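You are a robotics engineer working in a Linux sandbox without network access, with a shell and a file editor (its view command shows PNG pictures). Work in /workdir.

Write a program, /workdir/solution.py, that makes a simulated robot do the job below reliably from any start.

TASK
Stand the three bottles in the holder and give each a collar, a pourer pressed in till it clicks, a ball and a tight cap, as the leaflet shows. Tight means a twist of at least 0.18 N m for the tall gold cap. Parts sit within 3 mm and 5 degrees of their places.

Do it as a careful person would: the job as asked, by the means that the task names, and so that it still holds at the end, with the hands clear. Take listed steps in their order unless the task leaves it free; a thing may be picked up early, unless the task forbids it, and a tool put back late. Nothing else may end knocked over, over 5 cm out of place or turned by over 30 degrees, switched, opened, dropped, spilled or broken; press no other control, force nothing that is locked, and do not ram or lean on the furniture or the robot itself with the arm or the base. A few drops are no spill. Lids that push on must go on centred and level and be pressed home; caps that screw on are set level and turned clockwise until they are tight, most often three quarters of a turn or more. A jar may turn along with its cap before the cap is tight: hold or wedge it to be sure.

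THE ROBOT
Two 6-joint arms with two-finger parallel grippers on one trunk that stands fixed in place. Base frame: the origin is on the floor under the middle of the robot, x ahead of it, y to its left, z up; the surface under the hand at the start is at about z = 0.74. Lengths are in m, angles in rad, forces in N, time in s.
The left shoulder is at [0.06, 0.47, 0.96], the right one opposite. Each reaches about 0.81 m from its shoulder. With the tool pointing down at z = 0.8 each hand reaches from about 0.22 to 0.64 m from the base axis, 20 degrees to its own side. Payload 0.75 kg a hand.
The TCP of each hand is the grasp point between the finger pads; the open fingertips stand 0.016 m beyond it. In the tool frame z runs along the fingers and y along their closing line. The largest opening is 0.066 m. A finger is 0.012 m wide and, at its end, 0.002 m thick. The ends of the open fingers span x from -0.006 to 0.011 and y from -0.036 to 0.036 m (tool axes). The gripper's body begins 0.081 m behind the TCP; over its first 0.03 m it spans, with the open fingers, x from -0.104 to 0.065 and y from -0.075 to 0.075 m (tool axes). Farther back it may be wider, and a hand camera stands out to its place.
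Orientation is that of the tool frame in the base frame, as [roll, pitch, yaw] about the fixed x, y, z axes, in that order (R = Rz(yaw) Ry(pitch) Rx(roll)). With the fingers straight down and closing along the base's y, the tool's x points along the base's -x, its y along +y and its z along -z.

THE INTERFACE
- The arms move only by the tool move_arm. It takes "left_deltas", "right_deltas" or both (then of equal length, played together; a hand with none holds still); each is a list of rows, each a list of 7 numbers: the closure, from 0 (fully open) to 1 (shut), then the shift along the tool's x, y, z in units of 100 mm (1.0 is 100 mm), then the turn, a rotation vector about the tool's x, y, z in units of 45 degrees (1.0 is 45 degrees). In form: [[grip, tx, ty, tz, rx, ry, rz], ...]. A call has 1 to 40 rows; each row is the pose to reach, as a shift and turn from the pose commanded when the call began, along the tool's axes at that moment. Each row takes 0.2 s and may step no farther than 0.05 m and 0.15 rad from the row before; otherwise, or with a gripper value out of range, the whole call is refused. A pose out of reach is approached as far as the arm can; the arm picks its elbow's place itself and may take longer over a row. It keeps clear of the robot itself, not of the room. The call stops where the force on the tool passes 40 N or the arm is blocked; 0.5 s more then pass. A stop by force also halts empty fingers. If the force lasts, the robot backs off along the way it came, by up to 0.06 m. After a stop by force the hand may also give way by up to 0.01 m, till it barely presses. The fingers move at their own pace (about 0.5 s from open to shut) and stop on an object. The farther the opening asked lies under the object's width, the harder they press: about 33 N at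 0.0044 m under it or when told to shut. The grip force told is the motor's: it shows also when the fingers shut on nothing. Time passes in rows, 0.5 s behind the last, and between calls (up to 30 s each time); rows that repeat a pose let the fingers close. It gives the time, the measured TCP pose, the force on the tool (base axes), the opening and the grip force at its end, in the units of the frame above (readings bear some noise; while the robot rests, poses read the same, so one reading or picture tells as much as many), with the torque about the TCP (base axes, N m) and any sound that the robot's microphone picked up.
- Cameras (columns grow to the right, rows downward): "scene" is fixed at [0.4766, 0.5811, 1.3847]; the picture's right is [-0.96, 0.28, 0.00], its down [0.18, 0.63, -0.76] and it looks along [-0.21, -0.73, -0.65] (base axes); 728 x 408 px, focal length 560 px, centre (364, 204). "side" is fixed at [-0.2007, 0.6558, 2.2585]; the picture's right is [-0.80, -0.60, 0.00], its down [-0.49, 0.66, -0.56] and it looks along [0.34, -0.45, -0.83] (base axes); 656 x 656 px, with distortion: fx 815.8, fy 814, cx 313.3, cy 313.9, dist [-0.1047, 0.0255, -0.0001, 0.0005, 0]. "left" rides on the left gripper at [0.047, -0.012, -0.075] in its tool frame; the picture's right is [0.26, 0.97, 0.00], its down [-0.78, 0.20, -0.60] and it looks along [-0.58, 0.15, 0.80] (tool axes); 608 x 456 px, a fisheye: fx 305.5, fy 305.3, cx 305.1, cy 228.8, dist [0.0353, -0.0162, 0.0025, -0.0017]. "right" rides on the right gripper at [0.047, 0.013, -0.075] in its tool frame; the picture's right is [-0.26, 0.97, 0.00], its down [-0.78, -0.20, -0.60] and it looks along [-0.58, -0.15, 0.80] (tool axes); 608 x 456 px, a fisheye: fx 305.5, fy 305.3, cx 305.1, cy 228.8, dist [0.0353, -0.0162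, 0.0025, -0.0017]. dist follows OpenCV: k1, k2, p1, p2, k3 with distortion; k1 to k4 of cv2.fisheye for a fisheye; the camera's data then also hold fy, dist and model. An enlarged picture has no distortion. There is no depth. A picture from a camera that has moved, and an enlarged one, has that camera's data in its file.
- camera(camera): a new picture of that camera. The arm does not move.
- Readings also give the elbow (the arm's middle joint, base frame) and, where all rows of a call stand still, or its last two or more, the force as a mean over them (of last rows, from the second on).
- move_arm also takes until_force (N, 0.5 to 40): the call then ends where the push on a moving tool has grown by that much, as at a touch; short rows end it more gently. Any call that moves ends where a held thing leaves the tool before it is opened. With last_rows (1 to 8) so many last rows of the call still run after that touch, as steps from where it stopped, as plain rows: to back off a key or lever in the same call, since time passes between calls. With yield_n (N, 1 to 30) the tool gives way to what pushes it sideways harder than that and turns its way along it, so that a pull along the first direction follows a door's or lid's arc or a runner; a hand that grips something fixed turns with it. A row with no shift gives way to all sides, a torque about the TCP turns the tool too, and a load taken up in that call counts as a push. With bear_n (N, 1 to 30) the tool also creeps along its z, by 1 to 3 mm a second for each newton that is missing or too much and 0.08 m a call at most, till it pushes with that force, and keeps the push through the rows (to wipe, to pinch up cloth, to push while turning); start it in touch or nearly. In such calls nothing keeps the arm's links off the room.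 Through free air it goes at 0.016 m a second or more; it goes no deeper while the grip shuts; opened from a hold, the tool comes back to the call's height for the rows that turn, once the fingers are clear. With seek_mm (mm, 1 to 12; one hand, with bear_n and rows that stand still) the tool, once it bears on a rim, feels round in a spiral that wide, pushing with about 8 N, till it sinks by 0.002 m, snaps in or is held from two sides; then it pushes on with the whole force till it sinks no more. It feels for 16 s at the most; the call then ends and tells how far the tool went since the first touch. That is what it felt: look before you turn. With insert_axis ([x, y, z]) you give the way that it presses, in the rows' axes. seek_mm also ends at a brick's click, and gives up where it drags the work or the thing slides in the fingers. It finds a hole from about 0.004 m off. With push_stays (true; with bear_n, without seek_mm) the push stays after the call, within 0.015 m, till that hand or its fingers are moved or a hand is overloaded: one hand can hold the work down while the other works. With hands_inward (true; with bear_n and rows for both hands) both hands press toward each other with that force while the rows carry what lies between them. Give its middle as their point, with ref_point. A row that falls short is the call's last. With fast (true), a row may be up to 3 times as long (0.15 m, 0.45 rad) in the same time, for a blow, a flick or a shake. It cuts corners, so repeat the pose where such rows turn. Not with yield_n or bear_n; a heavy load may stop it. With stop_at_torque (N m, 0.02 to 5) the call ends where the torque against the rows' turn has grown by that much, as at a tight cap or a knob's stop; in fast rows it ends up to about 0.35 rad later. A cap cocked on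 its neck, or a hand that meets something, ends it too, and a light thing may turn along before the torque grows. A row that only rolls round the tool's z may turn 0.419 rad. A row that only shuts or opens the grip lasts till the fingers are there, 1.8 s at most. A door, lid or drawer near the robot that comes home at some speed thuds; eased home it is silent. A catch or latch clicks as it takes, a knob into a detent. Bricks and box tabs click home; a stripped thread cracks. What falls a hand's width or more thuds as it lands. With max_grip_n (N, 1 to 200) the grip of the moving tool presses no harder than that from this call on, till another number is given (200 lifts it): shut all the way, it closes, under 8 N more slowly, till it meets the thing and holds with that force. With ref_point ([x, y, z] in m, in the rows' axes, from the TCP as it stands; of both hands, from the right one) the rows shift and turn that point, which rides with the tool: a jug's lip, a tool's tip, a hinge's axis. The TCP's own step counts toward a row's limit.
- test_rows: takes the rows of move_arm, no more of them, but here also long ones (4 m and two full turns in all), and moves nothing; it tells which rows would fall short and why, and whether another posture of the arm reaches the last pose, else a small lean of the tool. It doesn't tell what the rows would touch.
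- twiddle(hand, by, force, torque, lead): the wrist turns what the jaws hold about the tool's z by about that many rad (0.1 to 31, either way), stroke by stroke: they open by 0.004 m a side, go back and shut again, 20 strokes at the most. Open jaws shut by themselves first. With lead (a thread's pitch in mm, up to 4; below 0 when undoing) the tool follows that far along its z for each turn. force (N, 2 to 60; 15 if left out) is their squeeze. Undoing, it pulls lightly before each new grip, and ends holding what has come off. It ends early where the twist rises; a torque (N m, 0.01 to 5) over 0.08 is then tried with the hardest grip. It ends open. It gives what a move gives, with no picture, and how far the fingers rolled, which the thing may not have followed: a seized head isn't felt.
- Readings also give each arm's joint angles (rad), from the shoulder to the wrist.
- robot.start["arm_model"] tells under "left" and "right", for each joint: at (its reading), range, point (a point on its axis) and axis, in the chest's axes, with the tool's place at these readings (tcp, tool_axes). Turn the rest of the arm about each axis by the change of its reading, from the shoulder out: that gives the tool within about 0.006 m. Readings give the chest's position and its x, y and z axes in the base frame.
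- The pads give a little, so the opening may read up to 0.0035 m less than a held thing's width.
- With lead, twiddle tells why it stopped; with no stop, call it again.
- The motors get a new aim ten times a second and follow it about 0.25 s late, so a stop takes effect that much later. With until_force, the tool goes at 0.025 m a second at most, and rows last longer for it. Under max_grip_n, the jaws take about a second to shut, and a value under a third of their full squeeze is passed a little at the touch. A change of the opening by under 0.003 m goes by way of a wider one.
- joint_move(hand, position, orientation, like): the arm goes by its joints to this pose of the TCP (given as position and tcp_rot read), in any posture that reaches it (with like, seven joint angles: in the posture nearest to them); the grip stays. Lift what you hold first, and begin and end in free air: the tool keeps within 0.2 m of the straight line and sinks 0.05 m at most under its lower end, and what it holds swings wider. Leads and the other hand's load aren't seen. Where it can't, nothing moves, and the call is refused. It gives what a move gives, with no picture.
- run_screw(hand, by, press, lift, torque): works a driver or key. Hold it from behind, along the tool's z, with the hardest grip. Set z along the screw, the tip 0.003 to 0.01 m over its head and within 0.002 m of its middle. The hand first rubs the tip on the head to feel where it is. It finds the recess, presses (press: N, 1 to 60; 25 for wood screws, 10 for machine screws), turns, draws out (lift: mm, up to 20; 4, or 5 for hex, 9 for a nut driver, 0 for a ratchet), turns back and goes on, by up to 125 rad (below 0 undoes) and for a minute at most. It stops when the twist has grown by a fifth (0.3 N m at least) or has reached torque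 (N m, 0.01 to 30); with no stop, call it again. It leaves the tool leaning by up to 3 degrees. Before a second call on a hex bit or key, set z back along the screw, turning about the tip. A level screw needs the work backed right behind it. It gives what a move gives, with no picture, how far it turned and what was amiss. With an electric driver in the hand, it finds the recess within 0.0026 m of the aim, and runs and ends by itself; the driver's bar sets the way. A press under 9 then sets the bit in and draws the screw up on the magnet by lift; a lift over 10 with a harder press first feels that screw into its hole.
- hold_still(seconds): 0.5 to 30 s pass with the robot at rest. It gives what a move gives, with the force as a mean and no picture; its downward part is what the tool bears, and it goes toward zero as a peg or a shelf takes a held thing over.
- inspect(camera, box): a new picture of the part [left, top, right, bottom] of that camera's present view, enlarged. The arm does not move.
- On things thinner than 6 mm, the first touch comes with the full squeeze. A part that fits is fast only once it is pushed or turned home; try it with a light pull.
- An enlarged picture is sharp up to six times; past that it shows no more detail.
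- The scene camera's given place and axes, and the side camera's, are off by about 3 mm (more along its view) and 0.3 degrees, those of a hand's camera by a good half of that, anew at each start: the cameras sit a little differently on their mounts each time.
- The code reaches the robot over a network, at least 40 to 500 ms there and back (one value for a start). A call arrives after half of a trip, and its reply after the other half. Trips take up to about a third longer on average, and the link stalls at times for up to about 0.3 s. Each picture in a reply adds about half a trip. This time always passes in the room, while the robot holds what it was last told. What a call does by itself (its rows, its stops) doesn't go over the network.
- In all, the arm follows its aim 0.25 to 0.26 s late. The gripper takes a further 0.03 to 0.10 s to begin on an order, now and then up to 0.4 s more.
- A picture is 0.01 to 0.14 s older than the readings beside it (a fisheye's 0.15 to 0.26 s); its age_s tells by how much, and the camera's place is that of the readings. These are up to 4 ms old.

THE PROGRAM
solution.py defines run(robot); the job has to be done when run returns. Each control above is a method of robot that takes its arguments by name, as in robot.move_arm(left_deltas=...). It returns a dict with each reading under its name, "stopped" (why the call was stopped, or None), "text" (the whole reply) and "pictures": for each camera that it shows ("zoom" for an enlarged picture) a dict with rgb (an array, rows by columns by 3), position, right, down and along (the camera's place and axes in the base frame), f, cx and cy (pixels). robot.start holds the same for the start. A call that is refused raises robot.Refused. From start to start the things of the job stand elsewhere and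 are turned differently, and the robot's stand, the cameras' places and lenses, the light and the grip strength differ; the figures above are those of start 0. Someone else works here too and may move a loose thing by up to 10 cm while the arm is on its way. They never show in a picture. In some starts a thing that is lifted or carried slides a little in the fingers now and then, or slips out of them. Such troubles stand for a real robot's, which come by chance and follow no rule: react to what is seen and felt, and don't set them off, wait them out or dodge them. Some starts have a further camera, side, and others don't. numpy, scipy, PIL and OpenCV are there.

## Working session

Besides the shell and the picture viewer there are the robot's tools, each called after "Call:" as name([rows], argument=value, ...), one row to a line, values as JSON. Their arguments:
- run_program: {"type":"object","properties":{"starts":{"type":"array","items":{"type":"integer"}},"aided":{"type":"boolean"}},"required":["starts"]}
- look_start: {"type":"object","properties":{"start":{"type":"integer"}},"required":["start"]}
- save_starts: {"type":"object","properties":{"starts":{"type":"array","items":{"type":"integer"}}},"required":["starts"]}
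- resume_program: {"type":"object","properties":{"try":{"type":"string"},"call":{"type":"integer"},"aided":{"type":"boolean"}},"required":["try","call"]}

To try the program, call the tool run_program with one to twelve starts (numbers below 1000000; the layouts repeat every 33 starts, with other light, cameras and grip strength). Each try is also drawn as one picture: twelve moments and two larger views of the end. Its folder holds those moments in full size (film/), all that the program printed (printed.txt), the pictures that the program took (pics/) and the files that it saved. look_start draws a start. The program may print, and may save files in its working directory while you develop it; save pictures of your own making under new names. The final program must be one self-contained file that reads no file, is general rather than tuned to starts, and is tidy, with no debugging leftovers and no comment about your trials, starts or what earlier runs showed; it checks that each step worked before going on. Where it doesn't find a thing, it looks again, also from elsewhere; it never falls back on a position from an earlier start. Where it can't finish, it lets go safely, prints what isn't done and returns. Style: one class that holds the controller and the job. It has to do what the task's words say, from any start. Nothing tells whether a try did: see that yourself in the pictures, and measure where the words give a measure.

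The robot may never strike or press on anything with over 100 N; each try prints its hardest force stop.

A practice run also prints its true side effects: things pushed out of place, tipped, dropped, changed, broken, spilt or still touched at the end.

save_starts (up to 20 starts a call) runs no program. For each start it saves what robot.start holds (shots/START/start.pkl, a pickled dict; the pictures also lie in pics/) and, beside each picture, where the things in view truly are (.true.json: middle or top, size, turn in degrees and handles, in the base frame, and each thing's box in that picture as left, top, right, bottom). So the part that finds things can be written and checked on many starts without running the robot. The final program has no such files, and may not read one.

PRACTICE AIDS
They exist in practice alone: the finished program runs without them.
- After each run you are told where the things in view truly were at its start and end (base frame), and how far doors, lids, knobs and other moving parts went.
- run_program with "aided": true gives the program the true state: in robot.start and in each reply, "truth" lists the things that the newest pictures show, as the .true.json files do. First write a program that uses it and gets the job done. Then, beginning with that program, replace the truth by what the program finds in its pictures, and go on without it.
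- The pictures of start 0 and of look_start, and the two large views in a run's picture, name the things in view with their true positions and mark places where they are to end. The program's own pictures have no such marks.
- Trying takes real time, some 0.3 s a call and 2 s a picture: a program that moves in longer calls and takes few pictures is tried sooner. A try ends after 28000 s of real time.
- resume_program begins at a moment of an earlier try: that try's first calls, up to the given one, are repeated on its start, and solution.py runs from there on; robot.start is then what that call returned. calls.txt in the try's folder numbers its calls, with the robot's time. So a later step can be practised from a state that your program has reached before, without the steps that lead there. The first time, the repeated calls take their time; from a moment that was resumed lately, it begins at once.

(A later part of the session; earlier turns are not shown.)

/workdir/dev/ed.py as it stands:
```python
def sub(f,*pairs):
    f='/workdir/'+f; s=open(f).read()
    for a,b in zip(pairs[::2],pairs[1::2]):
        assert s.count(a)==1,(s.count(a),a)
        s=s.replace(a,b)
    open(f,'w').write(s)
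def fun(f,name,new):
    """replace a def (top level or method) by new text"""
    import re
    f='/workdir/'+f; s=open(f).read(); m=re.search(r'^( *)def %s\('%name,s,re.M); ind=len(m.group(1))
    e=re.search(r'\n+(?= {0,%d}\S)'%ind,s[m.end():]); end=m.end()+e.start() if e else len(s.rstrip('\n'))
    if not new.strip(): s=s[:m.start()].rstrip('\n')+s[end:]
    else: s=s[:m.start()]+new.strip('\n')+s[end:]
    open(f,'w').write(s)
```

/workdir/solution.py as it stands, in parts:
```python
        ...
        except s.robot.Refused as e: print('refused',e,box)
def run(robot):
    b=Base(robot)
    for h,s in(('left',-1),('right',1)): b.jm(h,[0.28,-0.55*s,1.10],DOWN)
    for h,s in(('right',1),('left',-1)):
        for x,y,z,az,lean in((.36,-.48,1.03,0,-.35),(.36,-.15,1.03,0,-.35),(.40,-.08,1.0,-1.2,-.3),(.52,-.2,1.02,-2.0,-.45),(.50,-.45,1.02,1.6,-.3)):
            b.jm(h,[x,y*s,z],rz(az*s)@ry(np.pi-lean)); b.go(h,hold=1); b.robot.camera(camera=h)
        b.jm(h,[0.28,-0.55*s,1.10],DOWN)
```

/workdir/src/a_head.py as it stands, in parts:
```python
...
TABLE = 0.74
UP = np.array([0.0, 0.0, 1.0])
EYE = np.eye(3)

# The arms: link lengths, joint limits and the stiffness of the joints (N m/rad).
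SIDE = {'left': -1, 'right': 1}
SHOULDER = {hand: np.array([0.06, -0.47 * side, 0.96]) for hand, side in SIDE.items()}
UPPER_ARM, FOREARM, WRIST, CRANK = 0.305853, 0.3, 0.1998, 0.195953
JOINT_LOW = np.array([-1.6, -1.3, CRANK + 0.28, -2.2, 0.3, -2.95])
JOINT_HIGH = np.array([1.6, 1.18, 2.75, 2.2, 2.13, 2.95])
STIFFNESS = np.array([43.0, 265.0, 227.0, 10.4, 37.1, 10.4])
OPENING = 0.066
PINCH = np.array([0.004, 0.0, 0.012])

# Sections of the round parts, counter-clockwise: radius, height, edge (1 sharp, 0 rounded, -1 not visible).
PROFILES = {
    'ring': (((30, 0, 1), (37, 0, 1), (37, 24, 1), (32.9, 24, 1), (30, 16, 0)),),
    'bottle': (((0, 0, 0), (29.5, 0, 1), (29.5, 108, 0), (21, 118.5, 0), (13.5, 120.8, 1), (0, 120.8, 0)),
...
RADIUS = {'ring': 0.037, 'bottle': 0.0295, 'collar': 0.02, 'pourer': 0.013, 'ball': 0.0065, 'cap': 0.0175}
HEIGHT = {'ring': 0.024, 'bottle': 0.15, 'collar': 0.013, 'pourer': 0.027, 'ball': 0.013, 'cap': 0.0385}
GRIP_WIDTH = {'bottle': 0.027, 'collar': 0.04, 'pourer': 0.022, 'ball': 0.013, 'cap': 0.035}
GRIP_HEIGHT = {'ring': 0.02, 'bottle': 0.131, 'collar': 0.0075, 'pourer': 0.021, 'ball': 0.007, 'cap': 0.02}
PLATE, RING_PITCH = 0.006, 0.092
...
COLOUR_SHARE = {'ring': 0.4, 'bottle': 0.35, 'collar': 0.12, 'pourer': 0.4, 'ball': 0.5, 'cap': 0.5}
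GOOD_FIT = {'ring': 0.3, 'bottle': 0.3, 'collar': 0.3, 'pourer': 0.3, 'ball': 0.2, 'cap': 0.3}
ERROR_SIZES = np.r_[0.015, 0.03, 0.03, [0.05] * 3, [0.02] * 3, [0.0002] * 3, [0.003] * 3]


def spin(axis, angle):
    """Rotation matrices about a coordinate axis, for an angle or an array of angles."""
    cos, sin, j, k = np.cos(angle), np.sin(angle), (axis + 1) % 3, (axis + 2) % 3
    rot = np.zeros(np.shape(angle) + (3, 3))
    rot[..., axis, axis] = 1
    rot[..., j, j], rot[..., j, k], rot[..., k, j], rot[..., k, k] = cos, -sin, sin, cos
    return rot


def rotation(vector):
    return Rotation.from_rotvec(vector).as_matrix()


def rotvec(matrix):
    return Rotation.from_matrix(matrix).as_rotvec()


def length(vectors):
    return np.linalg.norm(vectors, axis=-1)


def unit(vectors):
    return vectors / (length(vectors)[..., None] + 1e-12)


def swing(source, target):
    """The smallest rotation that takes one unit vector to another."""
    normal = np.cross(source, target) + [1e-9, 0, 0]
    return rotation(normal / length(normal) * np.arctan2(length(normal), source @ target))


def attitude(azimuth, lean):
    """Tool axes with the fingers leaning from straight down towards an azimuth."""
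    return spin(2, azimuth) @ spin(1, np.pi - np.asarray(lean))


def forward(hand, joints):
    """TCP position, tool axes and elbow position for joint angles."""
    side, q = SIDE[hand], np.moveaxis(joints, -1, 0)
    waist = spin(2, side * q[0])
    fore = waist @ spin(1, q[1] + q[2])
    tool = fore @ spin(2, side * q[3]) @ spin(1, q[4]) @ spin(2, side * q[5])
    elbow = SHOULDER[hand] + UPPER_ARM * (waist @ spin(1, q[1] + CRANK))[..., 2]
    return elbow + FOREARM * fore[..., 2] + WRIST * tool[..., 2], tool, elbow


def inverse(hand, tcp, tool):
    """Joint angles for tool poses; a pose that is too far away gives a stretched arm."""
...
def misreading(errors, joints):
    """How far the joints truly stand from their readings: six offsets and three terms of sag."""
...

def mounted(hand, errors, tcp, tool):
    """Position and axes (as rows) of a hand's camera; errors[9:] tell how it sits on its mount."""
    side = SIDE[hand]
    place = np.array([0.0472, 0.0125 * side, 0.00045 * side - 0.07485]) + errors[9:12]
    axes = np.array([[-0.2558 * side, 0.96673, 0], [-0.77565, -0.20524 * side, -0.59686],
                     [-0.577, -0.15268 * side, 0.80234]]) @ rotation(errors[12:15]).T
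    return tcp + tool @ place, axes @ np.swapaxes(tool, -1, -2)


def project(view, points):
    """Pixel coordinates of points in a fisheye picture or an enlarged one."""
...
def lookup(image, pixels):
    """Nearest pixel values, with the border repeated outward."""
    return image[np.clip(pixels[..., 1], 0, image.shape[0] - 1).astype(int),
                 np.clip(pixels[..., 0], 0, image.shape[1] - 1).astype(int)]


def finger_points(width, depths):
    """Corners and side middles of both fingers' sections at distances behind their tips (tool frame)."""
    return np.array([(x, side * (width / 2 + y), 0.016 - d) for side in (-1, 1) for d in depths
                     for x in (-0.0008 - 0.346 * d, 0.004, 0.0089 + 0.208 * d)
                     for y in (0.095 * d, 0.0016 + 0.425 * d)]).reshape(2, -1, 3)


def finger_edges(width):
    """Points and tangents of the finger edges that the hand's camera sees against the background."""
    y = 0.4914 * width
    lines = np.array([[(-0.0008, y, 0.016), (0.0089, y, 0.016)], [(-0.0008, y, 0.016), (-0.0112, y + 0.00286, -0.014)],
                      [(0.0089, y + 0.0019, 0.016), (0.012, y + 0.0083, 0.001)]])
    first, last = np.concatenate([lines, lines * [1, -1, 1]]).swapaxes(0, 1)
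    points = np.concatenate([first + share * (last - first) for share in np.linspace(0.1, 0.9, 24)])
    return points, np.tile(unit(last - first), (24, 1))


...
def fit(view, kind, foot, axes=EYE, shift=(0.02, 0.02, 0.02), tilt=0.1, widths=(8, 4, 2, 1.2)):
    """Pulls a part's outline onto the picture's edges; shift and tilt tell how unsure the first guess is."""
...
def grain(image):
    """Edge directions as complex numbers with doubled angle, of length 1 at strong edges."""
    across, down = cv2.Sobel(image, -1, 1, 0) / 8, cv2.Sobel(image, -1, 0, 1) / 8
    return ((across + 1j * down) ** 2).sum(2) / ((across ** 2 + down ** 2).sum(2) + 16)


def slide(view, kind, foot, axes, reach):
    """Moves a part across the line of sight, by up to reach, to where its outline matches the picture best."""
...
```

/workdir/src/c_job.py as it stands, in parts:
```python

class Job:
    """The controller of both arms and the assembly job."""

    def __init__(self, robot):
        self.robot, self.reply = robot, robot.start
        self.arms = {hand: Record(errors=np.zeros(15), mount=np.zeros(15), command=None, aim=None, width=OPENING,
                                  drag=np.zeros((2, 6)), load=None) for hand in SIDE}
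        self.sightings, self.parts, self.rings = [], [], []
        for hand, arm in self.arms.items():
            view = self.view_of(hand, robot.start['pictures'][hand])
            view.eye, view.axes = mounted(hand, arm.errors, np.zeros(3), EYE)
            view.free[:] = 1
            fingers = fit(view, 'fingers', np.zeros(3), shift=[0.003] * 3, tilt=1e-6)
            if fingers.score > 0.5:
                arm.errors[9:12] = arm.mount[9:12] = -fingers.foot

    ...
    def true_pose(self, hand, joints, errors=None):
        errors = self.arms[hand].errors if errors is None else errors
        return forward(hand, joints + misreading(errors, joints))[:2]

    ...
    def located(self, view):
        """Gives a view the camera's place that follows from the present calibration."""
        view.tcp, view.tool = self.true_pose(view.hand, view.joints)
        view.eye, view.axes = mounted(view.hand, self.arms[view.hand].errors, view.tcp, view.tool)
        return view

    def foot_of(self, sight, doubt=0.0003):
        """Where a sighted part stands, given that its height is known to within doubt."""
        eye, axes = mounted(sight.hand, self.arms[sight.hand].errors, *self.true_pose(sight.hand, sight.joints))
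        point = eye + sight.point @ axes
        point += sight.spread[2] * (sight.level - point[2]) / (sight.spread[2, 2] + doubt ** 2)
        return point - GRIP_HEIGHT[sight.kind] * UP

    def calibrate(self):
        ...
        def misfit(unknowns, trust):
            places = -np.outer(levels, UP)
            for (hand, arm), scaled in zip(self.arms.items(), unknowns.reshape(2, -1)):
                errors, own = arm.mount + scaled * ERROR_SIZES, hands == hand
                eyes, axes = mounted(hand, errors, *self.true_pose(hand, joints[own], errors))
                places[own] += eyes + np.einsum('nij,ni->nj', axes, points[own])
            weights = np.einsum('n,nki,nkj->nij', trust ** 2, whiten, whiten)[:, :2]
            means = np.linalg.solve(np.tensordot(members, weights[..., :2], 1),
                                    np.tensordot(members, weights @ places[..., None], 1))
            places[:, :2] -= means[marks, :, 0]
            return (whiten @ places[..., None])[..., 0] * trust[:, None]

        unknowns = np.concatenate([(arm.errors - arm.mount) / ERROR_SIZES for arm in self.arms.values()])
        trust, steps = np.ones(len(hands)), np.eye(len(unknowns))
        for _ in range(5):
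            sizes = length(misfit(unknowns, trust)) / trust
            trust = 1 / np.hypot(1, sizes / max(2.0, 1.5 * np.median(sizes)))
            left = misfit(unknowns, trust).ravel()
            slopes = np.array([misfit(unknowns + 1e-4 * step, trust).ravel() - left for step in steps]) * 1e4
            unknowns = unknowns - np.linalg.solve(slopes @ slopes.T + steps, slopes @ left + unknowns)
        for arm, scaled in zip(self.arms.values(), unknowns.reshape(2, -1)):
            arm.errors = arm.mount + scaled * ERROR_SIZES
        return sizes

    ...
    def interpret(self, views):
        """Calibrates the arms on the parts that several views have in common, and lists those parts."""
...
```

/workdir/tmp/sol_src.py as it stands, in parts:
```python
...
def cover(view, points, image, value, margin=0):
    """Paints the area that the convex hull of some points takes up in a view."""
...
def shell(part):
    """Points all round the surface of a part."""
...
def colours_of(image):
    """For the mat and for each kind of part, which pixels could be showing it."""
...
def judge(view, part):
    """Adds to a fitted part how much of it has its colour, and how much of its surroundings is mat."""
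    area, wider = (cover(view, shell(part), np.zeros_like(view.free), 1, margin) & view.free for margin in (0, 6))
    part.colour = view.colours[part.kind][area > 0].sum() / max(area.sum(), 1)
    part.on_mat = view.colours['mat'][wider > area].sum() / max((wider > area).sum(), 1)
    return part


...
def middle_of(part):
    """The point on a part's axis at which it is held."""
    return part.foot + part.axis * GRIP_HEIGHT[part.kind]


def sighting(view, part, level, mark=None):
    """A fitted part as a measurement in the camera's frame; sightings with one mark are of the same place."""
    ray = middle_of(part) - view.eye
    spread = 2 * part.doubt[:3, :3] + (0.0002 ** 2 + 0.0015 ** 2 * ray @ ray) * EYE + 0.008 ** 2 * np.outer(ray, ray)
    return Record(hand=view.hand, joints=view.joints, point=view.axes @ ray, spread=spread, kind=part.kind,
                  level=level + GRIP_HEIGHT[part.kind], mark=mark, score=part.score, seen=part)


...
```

```bash
cd /workdir; export OMP_NUM_THREADS=1; python - <<'E'
import sys; sys.path.insert(0,'dev')
from ed import *
from base0 import load
L=load('009')
T=[r for n,name,kw,r in L if name=='test_rows']; print(T[0].keys()); print(T[0]['text'][:500]); print(T[-1]['text'][:300])
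sub('src/a_head.py',"0.00045 * side - 0.07485]","-0.0745]","np.array([0.0472,","np.array([0.047,",
"ERROR_SIZES = np.r_[0.015, 0.03, 0.03, [0.05] * 3, [0.02] * 3, [0.0002] * 3, [0.003] * 3]\n","",
"OPENING = 0.066\n","""OPENING = 0.066
LEANS = np.radians([0, 8, 16, 24, 32, 40, -10, -20])
AZIMUTHS = np.radians(np.arange(0, 360, 10))
# How large an arm's errors may be: joint offsets, sag, shift and turn of the camera, shift of the shoulder.
ERROR_SIZES = np.repeat([0.02, 0.05, 0.015, 0.0002, 0.003, 0.005], 3)
""","errors[9:] tell","errors[9:15] tell",
'''def mounted(''','''def leads(joints):
    """How far a command must lead each joint against sag and friction, to make it fall (row 0) or rise (row 1)."""
    out = np.sin(joints[1] + CRANK)
    return np.array([[-0.8, -26.6 - 26.3 * out, -11, -1, -2, -1], [1.4, -0.6 - 9 * out, -1.6, 1, 1.5, 1]]) / 1e3


def mounted(''',
'''def finger_edges(''','''def gripper_points(width):
    """Points on the fingers and on those faces of the gripper, its rails and cameras that may meet something."""
    blocks = [(np.linspace(-0.03, 0.065, 5), np.linspace(-0.03, 0.03, 3), [-0.072]),
              (np.linspace(-0.025, 0.025, 3), [-0.08, -0.055, 0.055, 0.08], [-0.078]),
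              (np.linspace(-0.11, -0.055, 3), np.linspace(-0.025, 0.025, 3), [-0.085]),
              ([-0.02, 0.02], [-0.1, 0.1], [-0.11]),
              ([-0.12, 0.065], [-0.025, 0.025], [-0.11]),
              ([-0.04, 0.04], [-0.025, 0.025], [-0.14, -0.17, -0.2, -0.23])]
    fingers = finger_points(width, (0, 0.008, 0.016, 0.03, 0.045, 0.06, 0.075)).reshape(-1, 3)
    return np.concatenate([fingers] + [list(product(*block)) for block in blocks])


def finger_edges(''',
'''def forward(''','''def azimuth_of(tool):
    return np.arctan2(-tool[0, 1], tool[1, 1])


def wrapped(angle):
    return (angle + np.pi) % (2 * np.pi) - np.pi


def forward(''')
sub('src/c_job.py',"errors=np.zeros(15), mount=np.zeros(15), command=None, aim=None, width=OPENING,\n                                  drag=np.zeros((2, 6)), load=None)","errors=np.zeros(18), mount=np.zeros(18), home=self.joints(hand), command=None,\n                                  width=OPENING, drag=np.zeros((2, 6)), load=None)",
"self.sightings, self.parts, self.rings = [], [], []","self.sightings, self.parts, self.rings = [], [], []\n        self.relief = np.zeros(MAP.shape[:2])",
"        return forward(hand, joints + misreading(errors, joints))[:2]","        tcp, tool, _ = forward(hand, joints + misreading(errors, joints))\n        return tcp + errors[15:], tool",
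"class Job:",'''class Job:''',
"""            places = -np.outer(levels, UP)
""","""            places, strays = -np.outer(levels, UP), []
""","""points[own])
""","""points[own])
                strays.append((self.true_pose(hand, arm.home, errors)[0] - forward(hand, arm.home)[0]) / 0.004)
""","            return (whiten @ places[..., None])[..., 0] * trust[:, None]","            return np.concatenate([(whiten @ places[..., None])[..., 0] * trust[:, None], strays])",
"length(misfit(unknowns, trust)) / trust","length(misfit(unknowns, trust)[:len(trust)]) / trust")
fun('src/c_job.py','view_of','''
    def lens(self, hand):
        """A hand's camera in the tool's frame, with the mask of what the fingers leave free."""
        picture = self.robot.start['pictures'][hand]
        view = Record(hand=hand, focal=np.array([picture['f'], picture['fy']]), fisheye=picture['dist'],
                      centre=np.array([picture['cx'], picture['cy']]))
        lit = cv2.blur(picture['rgb'].max(2), (5, 5)) > 5
        view.free = cv2.erode(lit.astype(np.uint8), np.ones((9, 9)), borderValue=0)
        view.eye, view.axes = mounted(hand, self.arms[hand].errors, np.zeros(3), EYE)
        for depths, margin in (((0, 0.02, 0.04), 2), ((0.04, 0.06, 0.08), 12)):
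            for finger in finger_points(self.reply[hand + '_gripper_width'], depths):
                cover(view, finger, view.free, 0, margin)
        return view

    def view_of(self, hand, picture):
        """A hand's picture, prepared for fitting in the tool's frame."""
        view = self.lens(hand)
        view.joints, view.image = self.joints(hand), cv2.GaussianBlur(picture['rgb'].astype(np.float32), (0, 0), 0.7)
        view.colours, view.slant = colours_of(view.image), np.angle(grain(view.image)) / 2
        return view

    def look(self, hand):
        """Takes a picture; a part in the hand is measured anew in it and then masked out."""
        view, load = self.view_of(hand, self.robot.camera(camera=hand)['pictures'][hand]), self.arms[hand].load
        if load:
            start = slide(view, load.kind, load.foot, swing(UP, load.axis), 0.006)
            seen = max((fit(view, load.kind, foot, swing(UP, load.axis), (0.003, 0.001, 0.003), 0.05, widths)
                        for foot in (load.foot, start) for widths in ((8, 4, 2, 1.2), (3, 2, 1.2))),
                       key=lambda part: part.score)
            self.trace('held', view, seen)
            if seen.score > GOOD_FIT[load.kind]:
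                load.foot, load.axis = seen.foot, seen.axis
            cover(view, shell(load), view.free, 0, 3)
        return self.located(view)

    def spot(self, view, part, reach=0.012):
        """Measures a standing part at about its expected place; None if the view does not show it there."""
        start = slide(view, part.kind, part.foot, EYE, reach)
        seen = max((fit(view, part.kind, foot, EYE, (0.005, 0.005, 0.003), 0.01, (4, 2, 1.2))
                    for foot in (part.foot, start)), key=lambda seen: seen.score * seen.share)
        self.trace('spot', view, judge(view, seen), part)
        if seen.score > GOOD_FIT[part.kind] and seen.share > 0.4 and seen.colour > 0.5 * COLOUR_SHARE[part.kind]:
            return seen
        return None

    def trace(self, *args):
        pass
''')
sub('src/c_job.py',"            view.eye, view.axes = mounted(hand, arm.errors, np.zeros(3), EYE)\n            view.free[:] = 1","            view.free[:] = 1")
sub('src/a_head.py',"EYE = np.eye(3)\n","""EYE = np.eye(3)
MAP_CELL = 0.006
MAP = np.stack(np.broadcast_arrays(np.arange(0.05, 0.95, MAP_CELL), np.arange(-0.85, 0.7, MAP_CELL)[:, None], TABLE), -1)
""")
open('src/d_move.py','w').write('''
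    def carve(self, views):
        """Maps how tall the things on the table can be at most: nothing stands between a camera and the mat."""
        self.relief[:] = 0.28
        for view in views:
            clear = cv2.morphologyEx(view.colours['mat'].astype(np.uint8), cv2.MORPH_OPEN, np.ones((7, 7)))
            for part in self.parts + self.rings:
                cover(view, shell(part), clear, 1, 4)
            clear &= view.free
            for height in np.r_[0.0, 0.012:0.28:0.015]:
                self.relief[(lookup(clear, project(view, MAP + height * UP)) > 0) & (self.relief > height)] = height

    # Moving

    def joints(self, hand):
        tool = Rotation.from_euler('xyz', self.reply[hand + '_tcp_rot']).as_matrix()
        return inverse(hand, np.array(self.reply[hand + '_position']), tool)

    def pose(self, hand):
        return self.true_pose(hand, self.joints(hand))

    def place_of(self, hand, point):
        """Where a point given in the tool's frame is now."""
        tcp, tool = self.pose(hand)
        return tcp + tool @ point

    def joints_for(self, hand, tcp, tool):
        """The joint readings at which the tool truly has these poses."""
        errors = self.arms[hand].errors
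        true = inverse(hand, tcp - errors[15:], tool)
        return true - misreading(errors, true - errors[:6])

    def jump(self, hand, tcp, tool):
        """Goes through free air by the joints, which also makes the commanded pose known again."""
        arm, joints = self.arms[hand], np.clip(self.joints_for(hand, tcp, tool), JOINT_LOW, JOINT_HIGH)
        arm.command = joints + leads(joints).mean(0)
        tcp, tool, _ = forward(hand, arm.command)
        self.reply = self.robot.joint_move(hand=hand, position=tcp.tolist(), like=np.insert(arm.command, 2, 0).tolist(),
                                           orientation=Rotation.from_matrix(tool).as_euler('xyz').tolist())

    def send(self, hand, commands, **options):
        """Plays joint commands as rows of move_arm."""
        arm, steps, last = self.arms[hand], [], self.arms[hand].command
        for command in commands:
            tcps, tools, _ = forward(hand, np.array([last, command]))
            count = int(max(length(tcps[1] - tcps[0]) / 0.046, length(rotvec(tools[0].T @ tools[1])) / 0.143)) + 1
            steps += list(np.linspace(last, command, count + 1)[1:])
            last = command
        for first in range(0, len(steps), 40):
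            tcps, tools, _ = forward(hand, np.array([arm.command] + steps[first:first + 40]))
            rows = np.c_[np.full(len(tcps), 1 - arm.width / OPENING), (tcps - tcps[0]) @ tools[0] * 10,
                         rotvec(tools[0].T @ tools) * 4 / np.pi]
            self.reply = self.robot.move_arm(**{hand + '_deltas': rows[1:].tolist()}, **options)
            arm.command = steps[first:first + 40][-1]
            if self.reply['stopped'] or 'out of reach' in self.reply['text']:
                arm.command = self.joints(hand)
                raise Setback('the %s arm was stopped: %s' % (hand, self.reply['stopped'] or 'out of reach'))

    def follow(self, hand, poses, hold=1, touching=False):
        """Moves through true poses, leading each joint by what its friction takes."""
        arm, joints = self.arms[hand], self.joints(hand)
        lead, commands = arm.command - joints, []
        lead = np.clip(lead, *(leads(joints) + arm.drag + [[-0.006], [0.006]]))
        for tcp, tool in poses:
            goal = self.joints_for(hand, tcp, tool)
            rising, moving = (goal > joints).astype(int), abs(goal - joints) > 0.0015
            lead = np.where(moving, (leads(goal) + arm.drag)[rising, range(6)], lead)
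            commands.append(goal + lead)
            joints = np.where(moving, goal, joints)
        self.send(hand, commands + commands[-1:] * hold)
        self.trace('follow', hand, goal, rising, moving)
        if not touching:
            arm.drag[rising, range(6)] += 0.25 * moving * np.clip(goal - self.joints(hand), -0.01, 0.01)

    def set_grip(self, hand, width):
        self.arms[hand].width = width
        self.send(hand, [self.arms[hand].command] * 2)

    def settle(self, hand, point, target, tool, tolerance=0.0006):
        """Brings a point of the tool's frame to a target; the wrist alone takes out the last millimetres sideways."""
        for _ in range(6):
            miss = target - self.place_of(hand, point)
            self.trace('settle', hand, miss)
            if length(miss[:2]) < tolerance and abs(miss[2]) < 0.0015:
                break
            now = self.pose(hand)[1]
            lever = now @ (point + WRIST * UP)
            leaned = swing(unit(lever), unit(lever + miss * [1, 1, 0])) @ now
            aim = leaned if length(rotvec(leaned @ tool.T)) < 0.02 else tool
            self.follow(hand, [(target - aim @ point - UP * miss[2] * (abs(miss[2]) < 0.0015), aim)])

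    def lower(self, hand, point, level, step=0.008):
        """Lowers a point of the tool's frame gently until it is at a level or rests; returns the height left."""
        tcp, tool = self.pose(hand)
        top = now = self.place_of(hand, point)[2]
        stalls = 0
        while now > level + 0.001 and stalls < 2:
            drop = min(step, now - level)
            self.follow(hand, [(tcp - (top - now + drop * share) * UP, tool) for share in (0.5, 1)], 0, touching=True)
            before, now = now, self.place_of(hand, point)[2]
            self.trace('lower', hand, self.pose(hand)[0] - tcp, now - level)
            stalls = stalls + 1 if before - now < 0.3 * drop else 0
        return now - level

    def bearing(self, hand, force):
        """The commands' lead over the joints with which the hand presses straight down with a force."""
        joints = self.joints(hand)
        heights = forward(hand, joints + 1e-6 * np.eye(7, 6))[0][:, 2]
        slopes = (heights[:6] - heights[6]) * 1e6
        falling, rising = leads(joints) + self.arms[hand].drag
        return (falling + rising) / 2 - np.tanh(slopes * force) * (rising - falling) / 2 - slopes * force / STIFFNESS

    def press(self, hand, force):
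        self.send(hand, np.linspace(self.arms[hand].command, self.joints(hand) + self.bearing(hand, force), 4)[1:])

    def rise(self, hand, height, hold=0):
        tcp, tool = self.pose(hand)
        self.follow(hand, [(self.within_reach(hand, tcp + share * height * UP, tool), tool)
                           for share in (0.15, 0.4, 0.7, 1)], hold, touching=True)

    # Planning

    def within_reach(self, hand, tcp, tool):
        """Draws TCP positions towards the shoulder as far as the length of the arm requires."""
        wrist = tcp - WRIST * tool[..., 2] - SHOULDER[hand] - self.arms[hand].errors[15:]
        longest = (UPPER_ARM + FOREARM) * np.cos((JOINT_LOW[2] - CRANK + self.arms[hand].errors[2] + 0.02) / 2)
        room = np.sqrt(longest ** 2 - wrist[..., 2] ** 2) / length(wrist[..., :2])
        return tcp + np.minimum(room - 1, 0)[..., None] * wrist * [1, 1, 0]

    def hazards(self, hand, tcps, tools, width, load=None, ignore=()):
        """For each pose: the joints' distance from their limits, the gap to known things, the dip into unknown ones."""
        joints = self.joints_for(hand, tcps, tools)
        slack = np.minimum(joints - JOINT_LOW, JOINT_HIGH - joints).min(1)
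        local = np.concatenate([gripper_points(width)] + ([shell(load)] if load else []))
        forearm = np.linspace(tcps - WRIST * tools[..., 2], forward(hand, joints)[2], 9, axis=1) - 0.045 * UP
        points = np.concatenate([tcps[:, None] + local @ tools.swapaxes(1, 2), forearm], 1)
        x, y, z = np.moveaxis(points, -1, 0)
        gaps = (z - TABLE + 0.02 * (length(points - tcps[:, None]) < 0.05)).min(1)
        for part in self.parts + self.rings:
            if not part.held and not any(part is other for other in ignore):
                top = shell(part)[:, 2].max()
                for share in (0.5,) if abs(part.axis[2]) > 0.9 else (0.1, 0.5, 0.9):
                    centre = part.foot + share * HEIGHT[part.kind] * part.axis
                    beside = np.hypot(x - centre[0], y - centre[1]) - RADIUS[part.kind]
                    gaps = np.minimum(gaps, np.maximum(beside, z - top).min(1))
        heights = lookup(self.relief, (points[..., :2] - MAP[0, 0, :2]) / MAP_CELL + 0.5)
        return slack, gaps, ((heights > 0) & (z < TABLE + heights)).sum(1)

    def path(self, hand, tcp, tool, height, detour):
        """Poses up to a height, across by way of a point beside the straight line, and down to the goal."""
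        start, facing = self.pose(hand)
        change = self.joints_for(hand, tcp, tool) - self.joints(hand)
        rough, first = SIDE[hand] * (change[0] - change[5]), azimuth_of(facing)
        turn = rough + wrapped(azimuth_of(tool) - first - rough)
        lean = rotvec(facing.T @ spin(2, -turn) @ tool)
        corners = np.array([[*start, 0], [*start[:2], height, 0], [*((start + tcp)[:2] / 2 + detour), height, 0.5],
                            [*tcp[:2], height, 1], [*tcp, 1]])
        samples = []
        for a, b in zip(corners, corners[1:]):
            rows = max(length((b - a)[:2]) / 0.044, abs(b[2] - a[2]) / 0.03, (b - a)[3] * length([turn, *lean]) / 0.14)
            samples += list(np.linspace(a, b, 2 * int(rows + 0.9) + 1)[1:])
        samples = np.array(samples or [corners[-1]] * 2)
        tools = spin(2, turn * samples[:, 3]) @ facing @ rotation(np.outer(samples[:, 3], lean))
        return self.within_reach(hand, samples[:, :3], tools), tools

    def route(self, hand, tcp, tool):
        """The shortest of many paths to a pose that keeps clear of everything."""
        arm, start = self.arms[hand], self.pose(hand)[0]
        width = max(arm.width, self.reply[hand + '_gripper_width'])
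        floor = max(start[2], tcp[2] + 0.012)
        ways = [(2 * lift + length((tcp - start)[:2] / 2 + detour) + length((tcp - start)[:2] / 2 - detour)
                 + 0.1 * length(detour), floor + lift, detour)
                for lift in (0, 0.03, 0.06, 0.1, 0.14, 0.19) if lift == 0 or floor + lift < TABLE + 0.37
                for detour in np.array(list(product((-0.2, -0.12, -0.06, 0, 0.06, 0.12, 0.2), repeat=2)))]
        best, lowest = None, np.inf
        for cost, height, detour in sorted(ways, key=lambda way: way[0]):
            if cost >= lowest:
                break
            tcps, tools = self.path(hand, tcp, tool, height, detour)
            slack, gaps, dips = self.hazards(hand, tcps, tools, width, arm.load)
            wanted = np.minimum(gaps[0] + 0.2 * length((tcps - tcps[0])[:, :2]),
                                gaps[-1] + 0.2 * length((tcps - tcps[-1])[:, :2])).clip(None, 0.022)
            cost += (150 * (wanted - 0.002 - gaps).clip(0).max() + 50 * (-slack).clip(0).max()
                     + 0.05 * np.clip(dips.max() - max(dips[0], dips[-1]), 0, 8))
            if cost < lowest:
                best, lowest = list(zip(tcps, tools))[1::2], cost
                self.trace('route', cost, height, detour, gaps, slack, dips)
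        return best

    def travel(self, hand, tcp, tool, hold=2):
        """Goes to a pose, with the other arm out of the way."""
        self.follow(hand, self.route(hand, tcp, tool), hold)

    def park(self, hand):
        self.travel(hand, np.array([0.27, -0.55 * SIDE[hand], TABLE + 0.33]), attitude(0, 0), 0)

    def grasp_costs(self, hand, kind, foot, rise, ignore):
        """How awkward it is to hold a standing part at a place, for each lean (rows) and azimuth (columns)."""
        tools = attitude(AZIMUTHS, LEANS[:, None]).reshape(-1, 3, 3)
        costs = np.zeros(len(tools))
        for lift in (0, rise):
            tcps = foot + (GRIP_HEIGHT[kind] + lift) * UP - tools @ PINCH
            slack, gaps, dips = self.hazards(hand, tcps, tools, GRIP_WIDTH[kind] + 0.012, ignore=ignore)
            costs += (np.where((slack < 0.02) | (gaps < -0.004), np.inf, 0) + 2 * (1 - slack / 0.25).clip(0) ** 2
                      + 6 * (1 - gaps / 0.016).clip(0) ** 2 + 0.6 * np.sqrt(dips))
        return costs.reshape(len(LEANS), -1) + 3 * abs(LEANS[:, None]) + 4 * LEANS[:, None] ** 2

    def vantage(self, hand, tcp, tool, target):
        """A place near a pose from which the camera sees the top of a target past the fingers and their load."""
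        view, load = self.lens(hand), self.arms[hand].load
        cover(view, shell(load), view.free, 0, 6)
        steps = (-0.08, -0.06, -0.04, -0.02, 0, 0.02, 0.04, 0.06, 0.08)
        shifts = np.array(list(product(steps, steps, (0.008, 0.03)))) @ spin(2, azimuth_of(tool)).T
        tools = np.tile(tool, (len(shifts), 1, 1))
        tcps = self.within_reach(hand, tcp + shifts, tools)
        rim = shell(target)
        rim = rim[rim[:, 2] > rim[:, 2].max() - 0.015]
        seen = lookup(view.free, project(view, (rim - tcps[:, None]) @ tool)).mean(1)
        slack, gaps, dips = self.hazards(hand, tcps, tools, GRIP_WIDTH[load.kind], load)
        return tcps[np.argmin(length(tcps - tcp) - 0.25 * seen + (slack < 0) + 30 * (0.015 - gaps).clip(0) + 0.01 * dips)]
''')
sub('src/a_head.py',"\n\ndef spin(","\n# A step that did not work; the job looks again and repeats it.\nSetback = RuntimeError\n\n\ndef spin(")
open('src/z_run.py','w').write('''

def run(robot):
    Job(robot).run()
''')
E
cat > dev/tail.py <<'E'


# ---- development only ----
import pickle as _pk, time as _tm
np.set_printoptions(precision=3,suppress=True,linewidth=200)
class Logged:
    def __init__(s,robot):
        s._r=robot; s.start=robot.start; s.Refused=robot.Refused; s._f=open('log.pkl','wb'); s.n=0; s.truth=robot.start.get('truth'); s._t=open('trace.txt','w'); s.t=0
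        s._dump('start',{},robot.start)
    def _dump(s,name,kw,r):
        r=dict(r); r['pictures']={c:{a:(b if a!='rgb' else cv2.imencode('.png',b,[cv2.IMWRITE_PNG_COMPRESSION,1])[1]) for a,b in p.items()} for c,p in r.get('pictures',{}).items()}
        _pk.dump((s.n,name,kw,r),s._f); s._f.flush()
    def say(s,*a): print(s.n,'%.0fs'%s.t,*a,file=s._t,flush=True)
    def __getattr__(s,name):
        def call(**kw):
            r=getattr(s._r,name)(**kw); s.n+=1; s._dump(name,kw,r); s.t=r.get('time',s.t)
            if name=='camera': s.truth=r.get('truth')
            extra=[l for l in r['text'].split('\n') if l.strip() and not l.startswith(('left_','right_','time','chest'))]
            if extra and name not in('camera','inspect','test_rows'): s.say('TEXT',name,' | '.join(extra)[:400])
            return r
        return call
NAMES={'small red bottle':'bottle','neck collar':'collar','pourer':'pourer','valve ball':'ball','tall gold cap':'cap'}
def mm(v): return np.round(np.asarray(v)*1e3,1)
class Dev(Job):
    shots=True
    def say(s,*a): s.robot.say(*a)
    def trace(s,what,*a):
        if what in('held','spot'):
            v,f=a[:2]
            if what=='held': s.say('held',f.kind,'mid',mm(middle_of(f)),'axis',f.axis,'score %.2f share %.2f'%(f.score,f.share))
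            else: s.say('spot',f.kind,a[2].foot,'d',mm(f.foot-a[2].foot),'score %.2f share %.2f col %.2f'%(f.score,f.share,f.colour))
            if s.shots:
                if not hasattr(v,'im'): v.im=v.image.astype(np.uint8)
                for u,w in zip(f.pixels,f.weights):
                    if 0<=u[0]<608 and 0<=u[1]<456: v.im[int(u[1]),int(u[0])]=(0,255,255) if w>0.3 else (255,0,255)
                cv2.imwrite('v%03d.jpg'%s.robot.n,v.im[...,::-1],[cv2.IMWRITE_JPEG_QUALITY,92])
        elif what=='follow':
            h,goal,rising,moving=a; s.say('  follow',h[0],'miss',np.round((goal-s.joints(h))*1e3),''.join('-+'[r] if m else '.' for r,m in zip(rising,moving)),'F',s.reply[h+'_contact_force'],'w',s.reply[h+'_gripper_width'])
        elif what=='settle': s.say(' settle',mm(a[1]))
        elif what=='lower': s.say(' lower',mm(a[1]),'left',mm(a[2]))
        elif what=='route': s.last_route='cost %.2f h %.3f via %s gap %.0f slack %.2f dips %d'%(a[0],a[1],a[2],a[3].min()*1e3,a[4].min(),a[5].max())
        else: s.say(what,*a)
    def route(s,*a):
        t=_tm.time(); r=Job.route(s,*a); s.say(' route',a[0],a[1],s.last_route,len(r),'rows %.1fs'%(_tm.time()-t)); return r
    def true(s,xy,cam='scene'):
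        if cam: s.robot.camera(camera=cam)
        s.say('TRUE',[(NAMES.get(t['name']),t.get('centre'),t['yaw'],t['tilt'],t['foot_top_z']) for t in s.robot.truth or [] if length(np.array(t.get('centre',t.get('top'))[:2])-xy[:2])<.04])
    def save(s,name):
        _pk.dump({k:v for k,v in vars(s).items() if k not in('robot','reply')},open('/workdir/tmp/%s.pkl'%name,'wb')); s.say('SAVED',name)
    @classmethod
    def resume(cls,robot,name):
        s=cls.__new__(cls); vars(s).update(_pk.load(open('/workdir/tmp/%s.pkl'%name,'rb'))); s.robot=Logged(robot); s.reply=s.robot.hold_still(seconds=.5); return s
def run(robot):
    Dev(Logged(robot)).run()
E
cat > dev/exp1.py <<'E'
ENTRY={'bottle':.024,'collar':.15,'pourer':.15,'ball':.165,'cap':.165}
SEAT={'bottle':0,'collar':.12,'pourer':.138,'ball':.1655,'cap':.134}
class X(Dev):
    def survey(s):
        views=[]
        for h in('left','right'): s.jump(h,np.array([0.27,-0.55*SIDE[h],1.07]),attitude(0,0))
        for h,P in(('right',((.36,-.48,1.03,0,-.35),(.36,-.15,1.03,0,-.35),(.52,-.2,1.02,-2.0,-.45),(.50,-.45,1.02,1.6,-.3))),('left',((.36,.33,1.03,0,-.35),(.36,.08,1.03,0,-.35),(.40,.08,1.0,1.2,-.3),(.48,.25,1.02,-1.6,-.3)))):
            for x,y,z,az,lean in P:
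                s.travel(h,np.array([x,y,z]),attitude(az,lean)); views.append(s.look(h))
            s.park(h)
        G=[g for g in s.interpret(views) if len(g.sights)>1]
        for g in G: g.held=False; s.say(g.kind,g.foot,len(g.sights))
        s.rings=[g for g in G if g.kind=='ring']; s.parts=[g for g in G if g.kind!='ring']; s.carve([s.located(v) for v in views])
        cv2.imwrite('relief.png',(s.relief*900).astype(np.uint8))
    def best(s,h,kind,foot,rise,ignore):
        c=s.grasp_costs(h,kind,foot,rise,ignore)[0]; q=s.joints_for(h,foot+0*AZIMUTHS[:,None],attitude(AZIMUTHS,0))
        c=c+.3*abs(q[:,5]-s.joints(h)[5]); s.say('grasp cost',c.min(),'az',AZIMUTHS[c.argmin()]); return attitude(AZIMUTHS[c.argmin()],0)
    def pick(s,h,part):
        k=part.kind; rise=HEIGHT[k]-GRIP_HEIGHT[k]+.022; tool=s.best(h,k,part.foot,rise,[part]); s.arms[h].width=GRIP_WIDTH[k]+.014
        s.travel(h,middle_of(part)+rise*UP-tool@PINCH,tool); v=s.look(h); seen=s.spot(v,part)
        if not seen: return False
        part.foot=s.foot_of(sighting(v,seen,TABLE),.001)
        s.follow(h,[(middle_of(part)+d*UP-tool@PINCH,tool) for d in(rise-.01,rise/2,.008,.002)]); s.settle(h,PINCH,middle_of(part),tool,.001)
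        s.set_grip(h,0); s.say('grip',s.reply[h+'_gripper_width'],s.reply[h+'_gripper_force'])
        s.arms[h].load=Record(kind=k,axis=tool.T@UP,foot=PINCH-tool.T@UP*GRIP_HEIGHT[k]); part.held=True; s.rise(h,.03); return True
    def bring(s,h,part,ring,target):
        k=part.kind; load=s.arms[h].load; base=ring.foot*[1,1,0]+(TABLE+PLATE)*UP
        tool=s.best(h,k,base+SEAT[k]*UP,ENTRY[k]+.008-SEAT[k],[p for p in s.parts+s.rings if length((p.foot-base)[:2])<.02])
        tcp=base+(ENTRY[k]+.012)*UP-tool@load.foot
        s.travel(h,s.vantage(h,tcp,tool,target),tool); v=s.look(h); seen=s.spot(v,target)
        if seen: base=base+s.foot_of(sighting(v,seen,target.foot[2]),.001)-target.foot
        tool=swing(tool@load.axis,UP)@tool; goal=base+(ENTRY[k]+.005)*UP
        s.travel(h,goal+.001*UP-tool@load.foot,tool,1); s.settle(h,load.foot,goal,tool); s.true(base); s.base=base
        return s.lower(h,load.foot,base[2]+SEAT[k])
    def let_go(s,h,part,seat):
        s.press(h,0); s.set_grip(h,GRIP_WIDTH[part.kind]+.014); s.arms[h].load=None; part.held=False; part.foot=s.base+seat*UP; s.rise(h,.055,2); s.spot(s.look(h),part); s.true(s.base)
    def take(s,h,k):
        for p in sorted((p for p in s.parts if p.kind==k),key=lambda p:abs(length((p.foot-SHOULDER[h])[:2])-.4)):
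            if s.pick(h,p): return p
    def run(s):
        s.survey(); h='right'; ring=min(s.rings,key=lambda r:r.foot[1])
        b=s.take(h,'bottle'); s.bring(h,b,ring,ring); s.let_go(h,b,0)
        c=s.take(h,'collar'); s.bring(h,c,ring,b); s.let_go(h,c,.12)
        p=s.take(h,'pourer'); s.bring(h,p,ring,b); s.save('pourer')
        for f in(8,12,16,20,24):
            s.press(h,f); s.say('press',f,mm(s.place_of(h,s.arms[h].load.foot)-s.base),s.reply[h+'_contact_force'])
            if 'click' in s.reply['text']: break
        s.let_go(h,p,.138)
        a=s.take(h,'ball'); s.bring(h,a,ring,p); s.let_go(h,a,.1525)
        a=s.take(h,'cap'); s.bring(h,a,ring,p); s.true(s.base); s.save('cap')
def run(robot): X(Logged(robot)).run()
E
cat src/*.py dev/tail.py dev/exp1.py > solution.py; python -m pyflakes solution.py 2>&1 | head; python -c "import solution"
```

```text
dict_keys(['stopped', 'text', 'right hand would fall short', 'truth', 'pictures'])
right hand would fall short: row 12, 13, 14, 15, 16, 17, 18, 19, 20, 21, 22, 23, 24 (row 12: the arm would meet the robot's body; short by 0.008 m and 0.0 rad; no clear posture reaches the last pose from here)
right hand would fall short: row 18, 19, 20, 21, 22, 23, 24 (row 18: the arm would meet the robot's body; short by 0.012 m and 0.0 rad; no clear posture reaches the last pose from here)
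python3.13: No module named pyflakes
```

Call:
run_program(starts=[0], aided=true)

```text
start 0: the program ran to its end; ended at 210 s after 151 calls; force stops 0; side effects: cl cap is still touched; picture: runs/011_start0/film.png
truly, at the start (base frame, m): small red bottle middle [0.509, 0.172, 0.815], turned -25.0 degrees; neck collar middle [0.317, -0.258, 0.746], turned -42.0 degrees; valve ball middle [0.437, -0.194, 0.746], turned -162.0 degrees; small red bottle middle [0.238, 0.017, 0.815], turned -108.0 degrees; neck collar middle [0.39, -0.504, 0.746], turned -143.0 degrees; valve ball middle [0.515, 0.039, 0.746], turned 129.0 degrees; small red bottle middle [0.447, 0.079, 0.815], turned 71.0 degrees; neck collar middle [0.45, -0.406, 0.746], turned 27.0 degrees; valve ball middle [0.553, -0.107, 0.746], turned -100.0 degrees; pourer middle [0.257, -0.144, 0.753], turned 143.0 degrees; tall gold cap middle [0.565, -0.413, 0.759], turned 127.0 degrees; pourer middle [0.525, -0.317, 0.753], turned -3.0 degrees; tall gold cap middle [0.42, -0.304, 0.759], turned -87.0 degrees; pourer middle [0.409, -0.252, 0.753], turned -12.0 degrees; tall gold cap middle [0.263, -0.347, 0.759], turned 118.0 degrees; ball rest middle [0.485, -0.08, 0.744], turned -90.0 degrees
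truly, at the end (base frame, m): small red bottle middle [0.509, 0.172, 0.815], turned -25.0 degrees; neck collar middle [0.317, -0.258, 0.746], turned -42.0 degrees; valve ball middle [0.362, -0.14, 0.906], turned -134.0 degrees; small red bottle middle [0.361, -0.141, 0.821], turned -127.0 degrees; neck collar middle [0.39, -0.504, 0.746], turned -143.0 degrees; valve ball middle [0.515, 0.039, 0.746], turned 129.0 degrees; small red bottle middle [0.447, 0.079, 0.815], turned 71.0 degrees; neck collar middle [0.361, -0.141, 0.873], turned 66.0 degrees; valve ball middle [0.553, -0.107, 0.746], turned -100.0 degrees; pourer middle [0.257, -0.144, 0.753], turned 143.0 degrees; tall gold cap middle [0.565, -0.413, 0.759], turned 127.0 degrees; pourer middle [0.525, -0.317, 0.753], turned -3.0 degrees; tall gold cap middle [0.362, -0.141, 0.906], turned -67.0 degrees; pourer middle [0.362, -0.141, 0.898], turned 16.0 degrees; tall gold cap middle [0.263, -0.347, 0.759], turned 118.0 degrees; ball rest middle [0.485, -0.08, 0.744], turned -90.0 degrees
```

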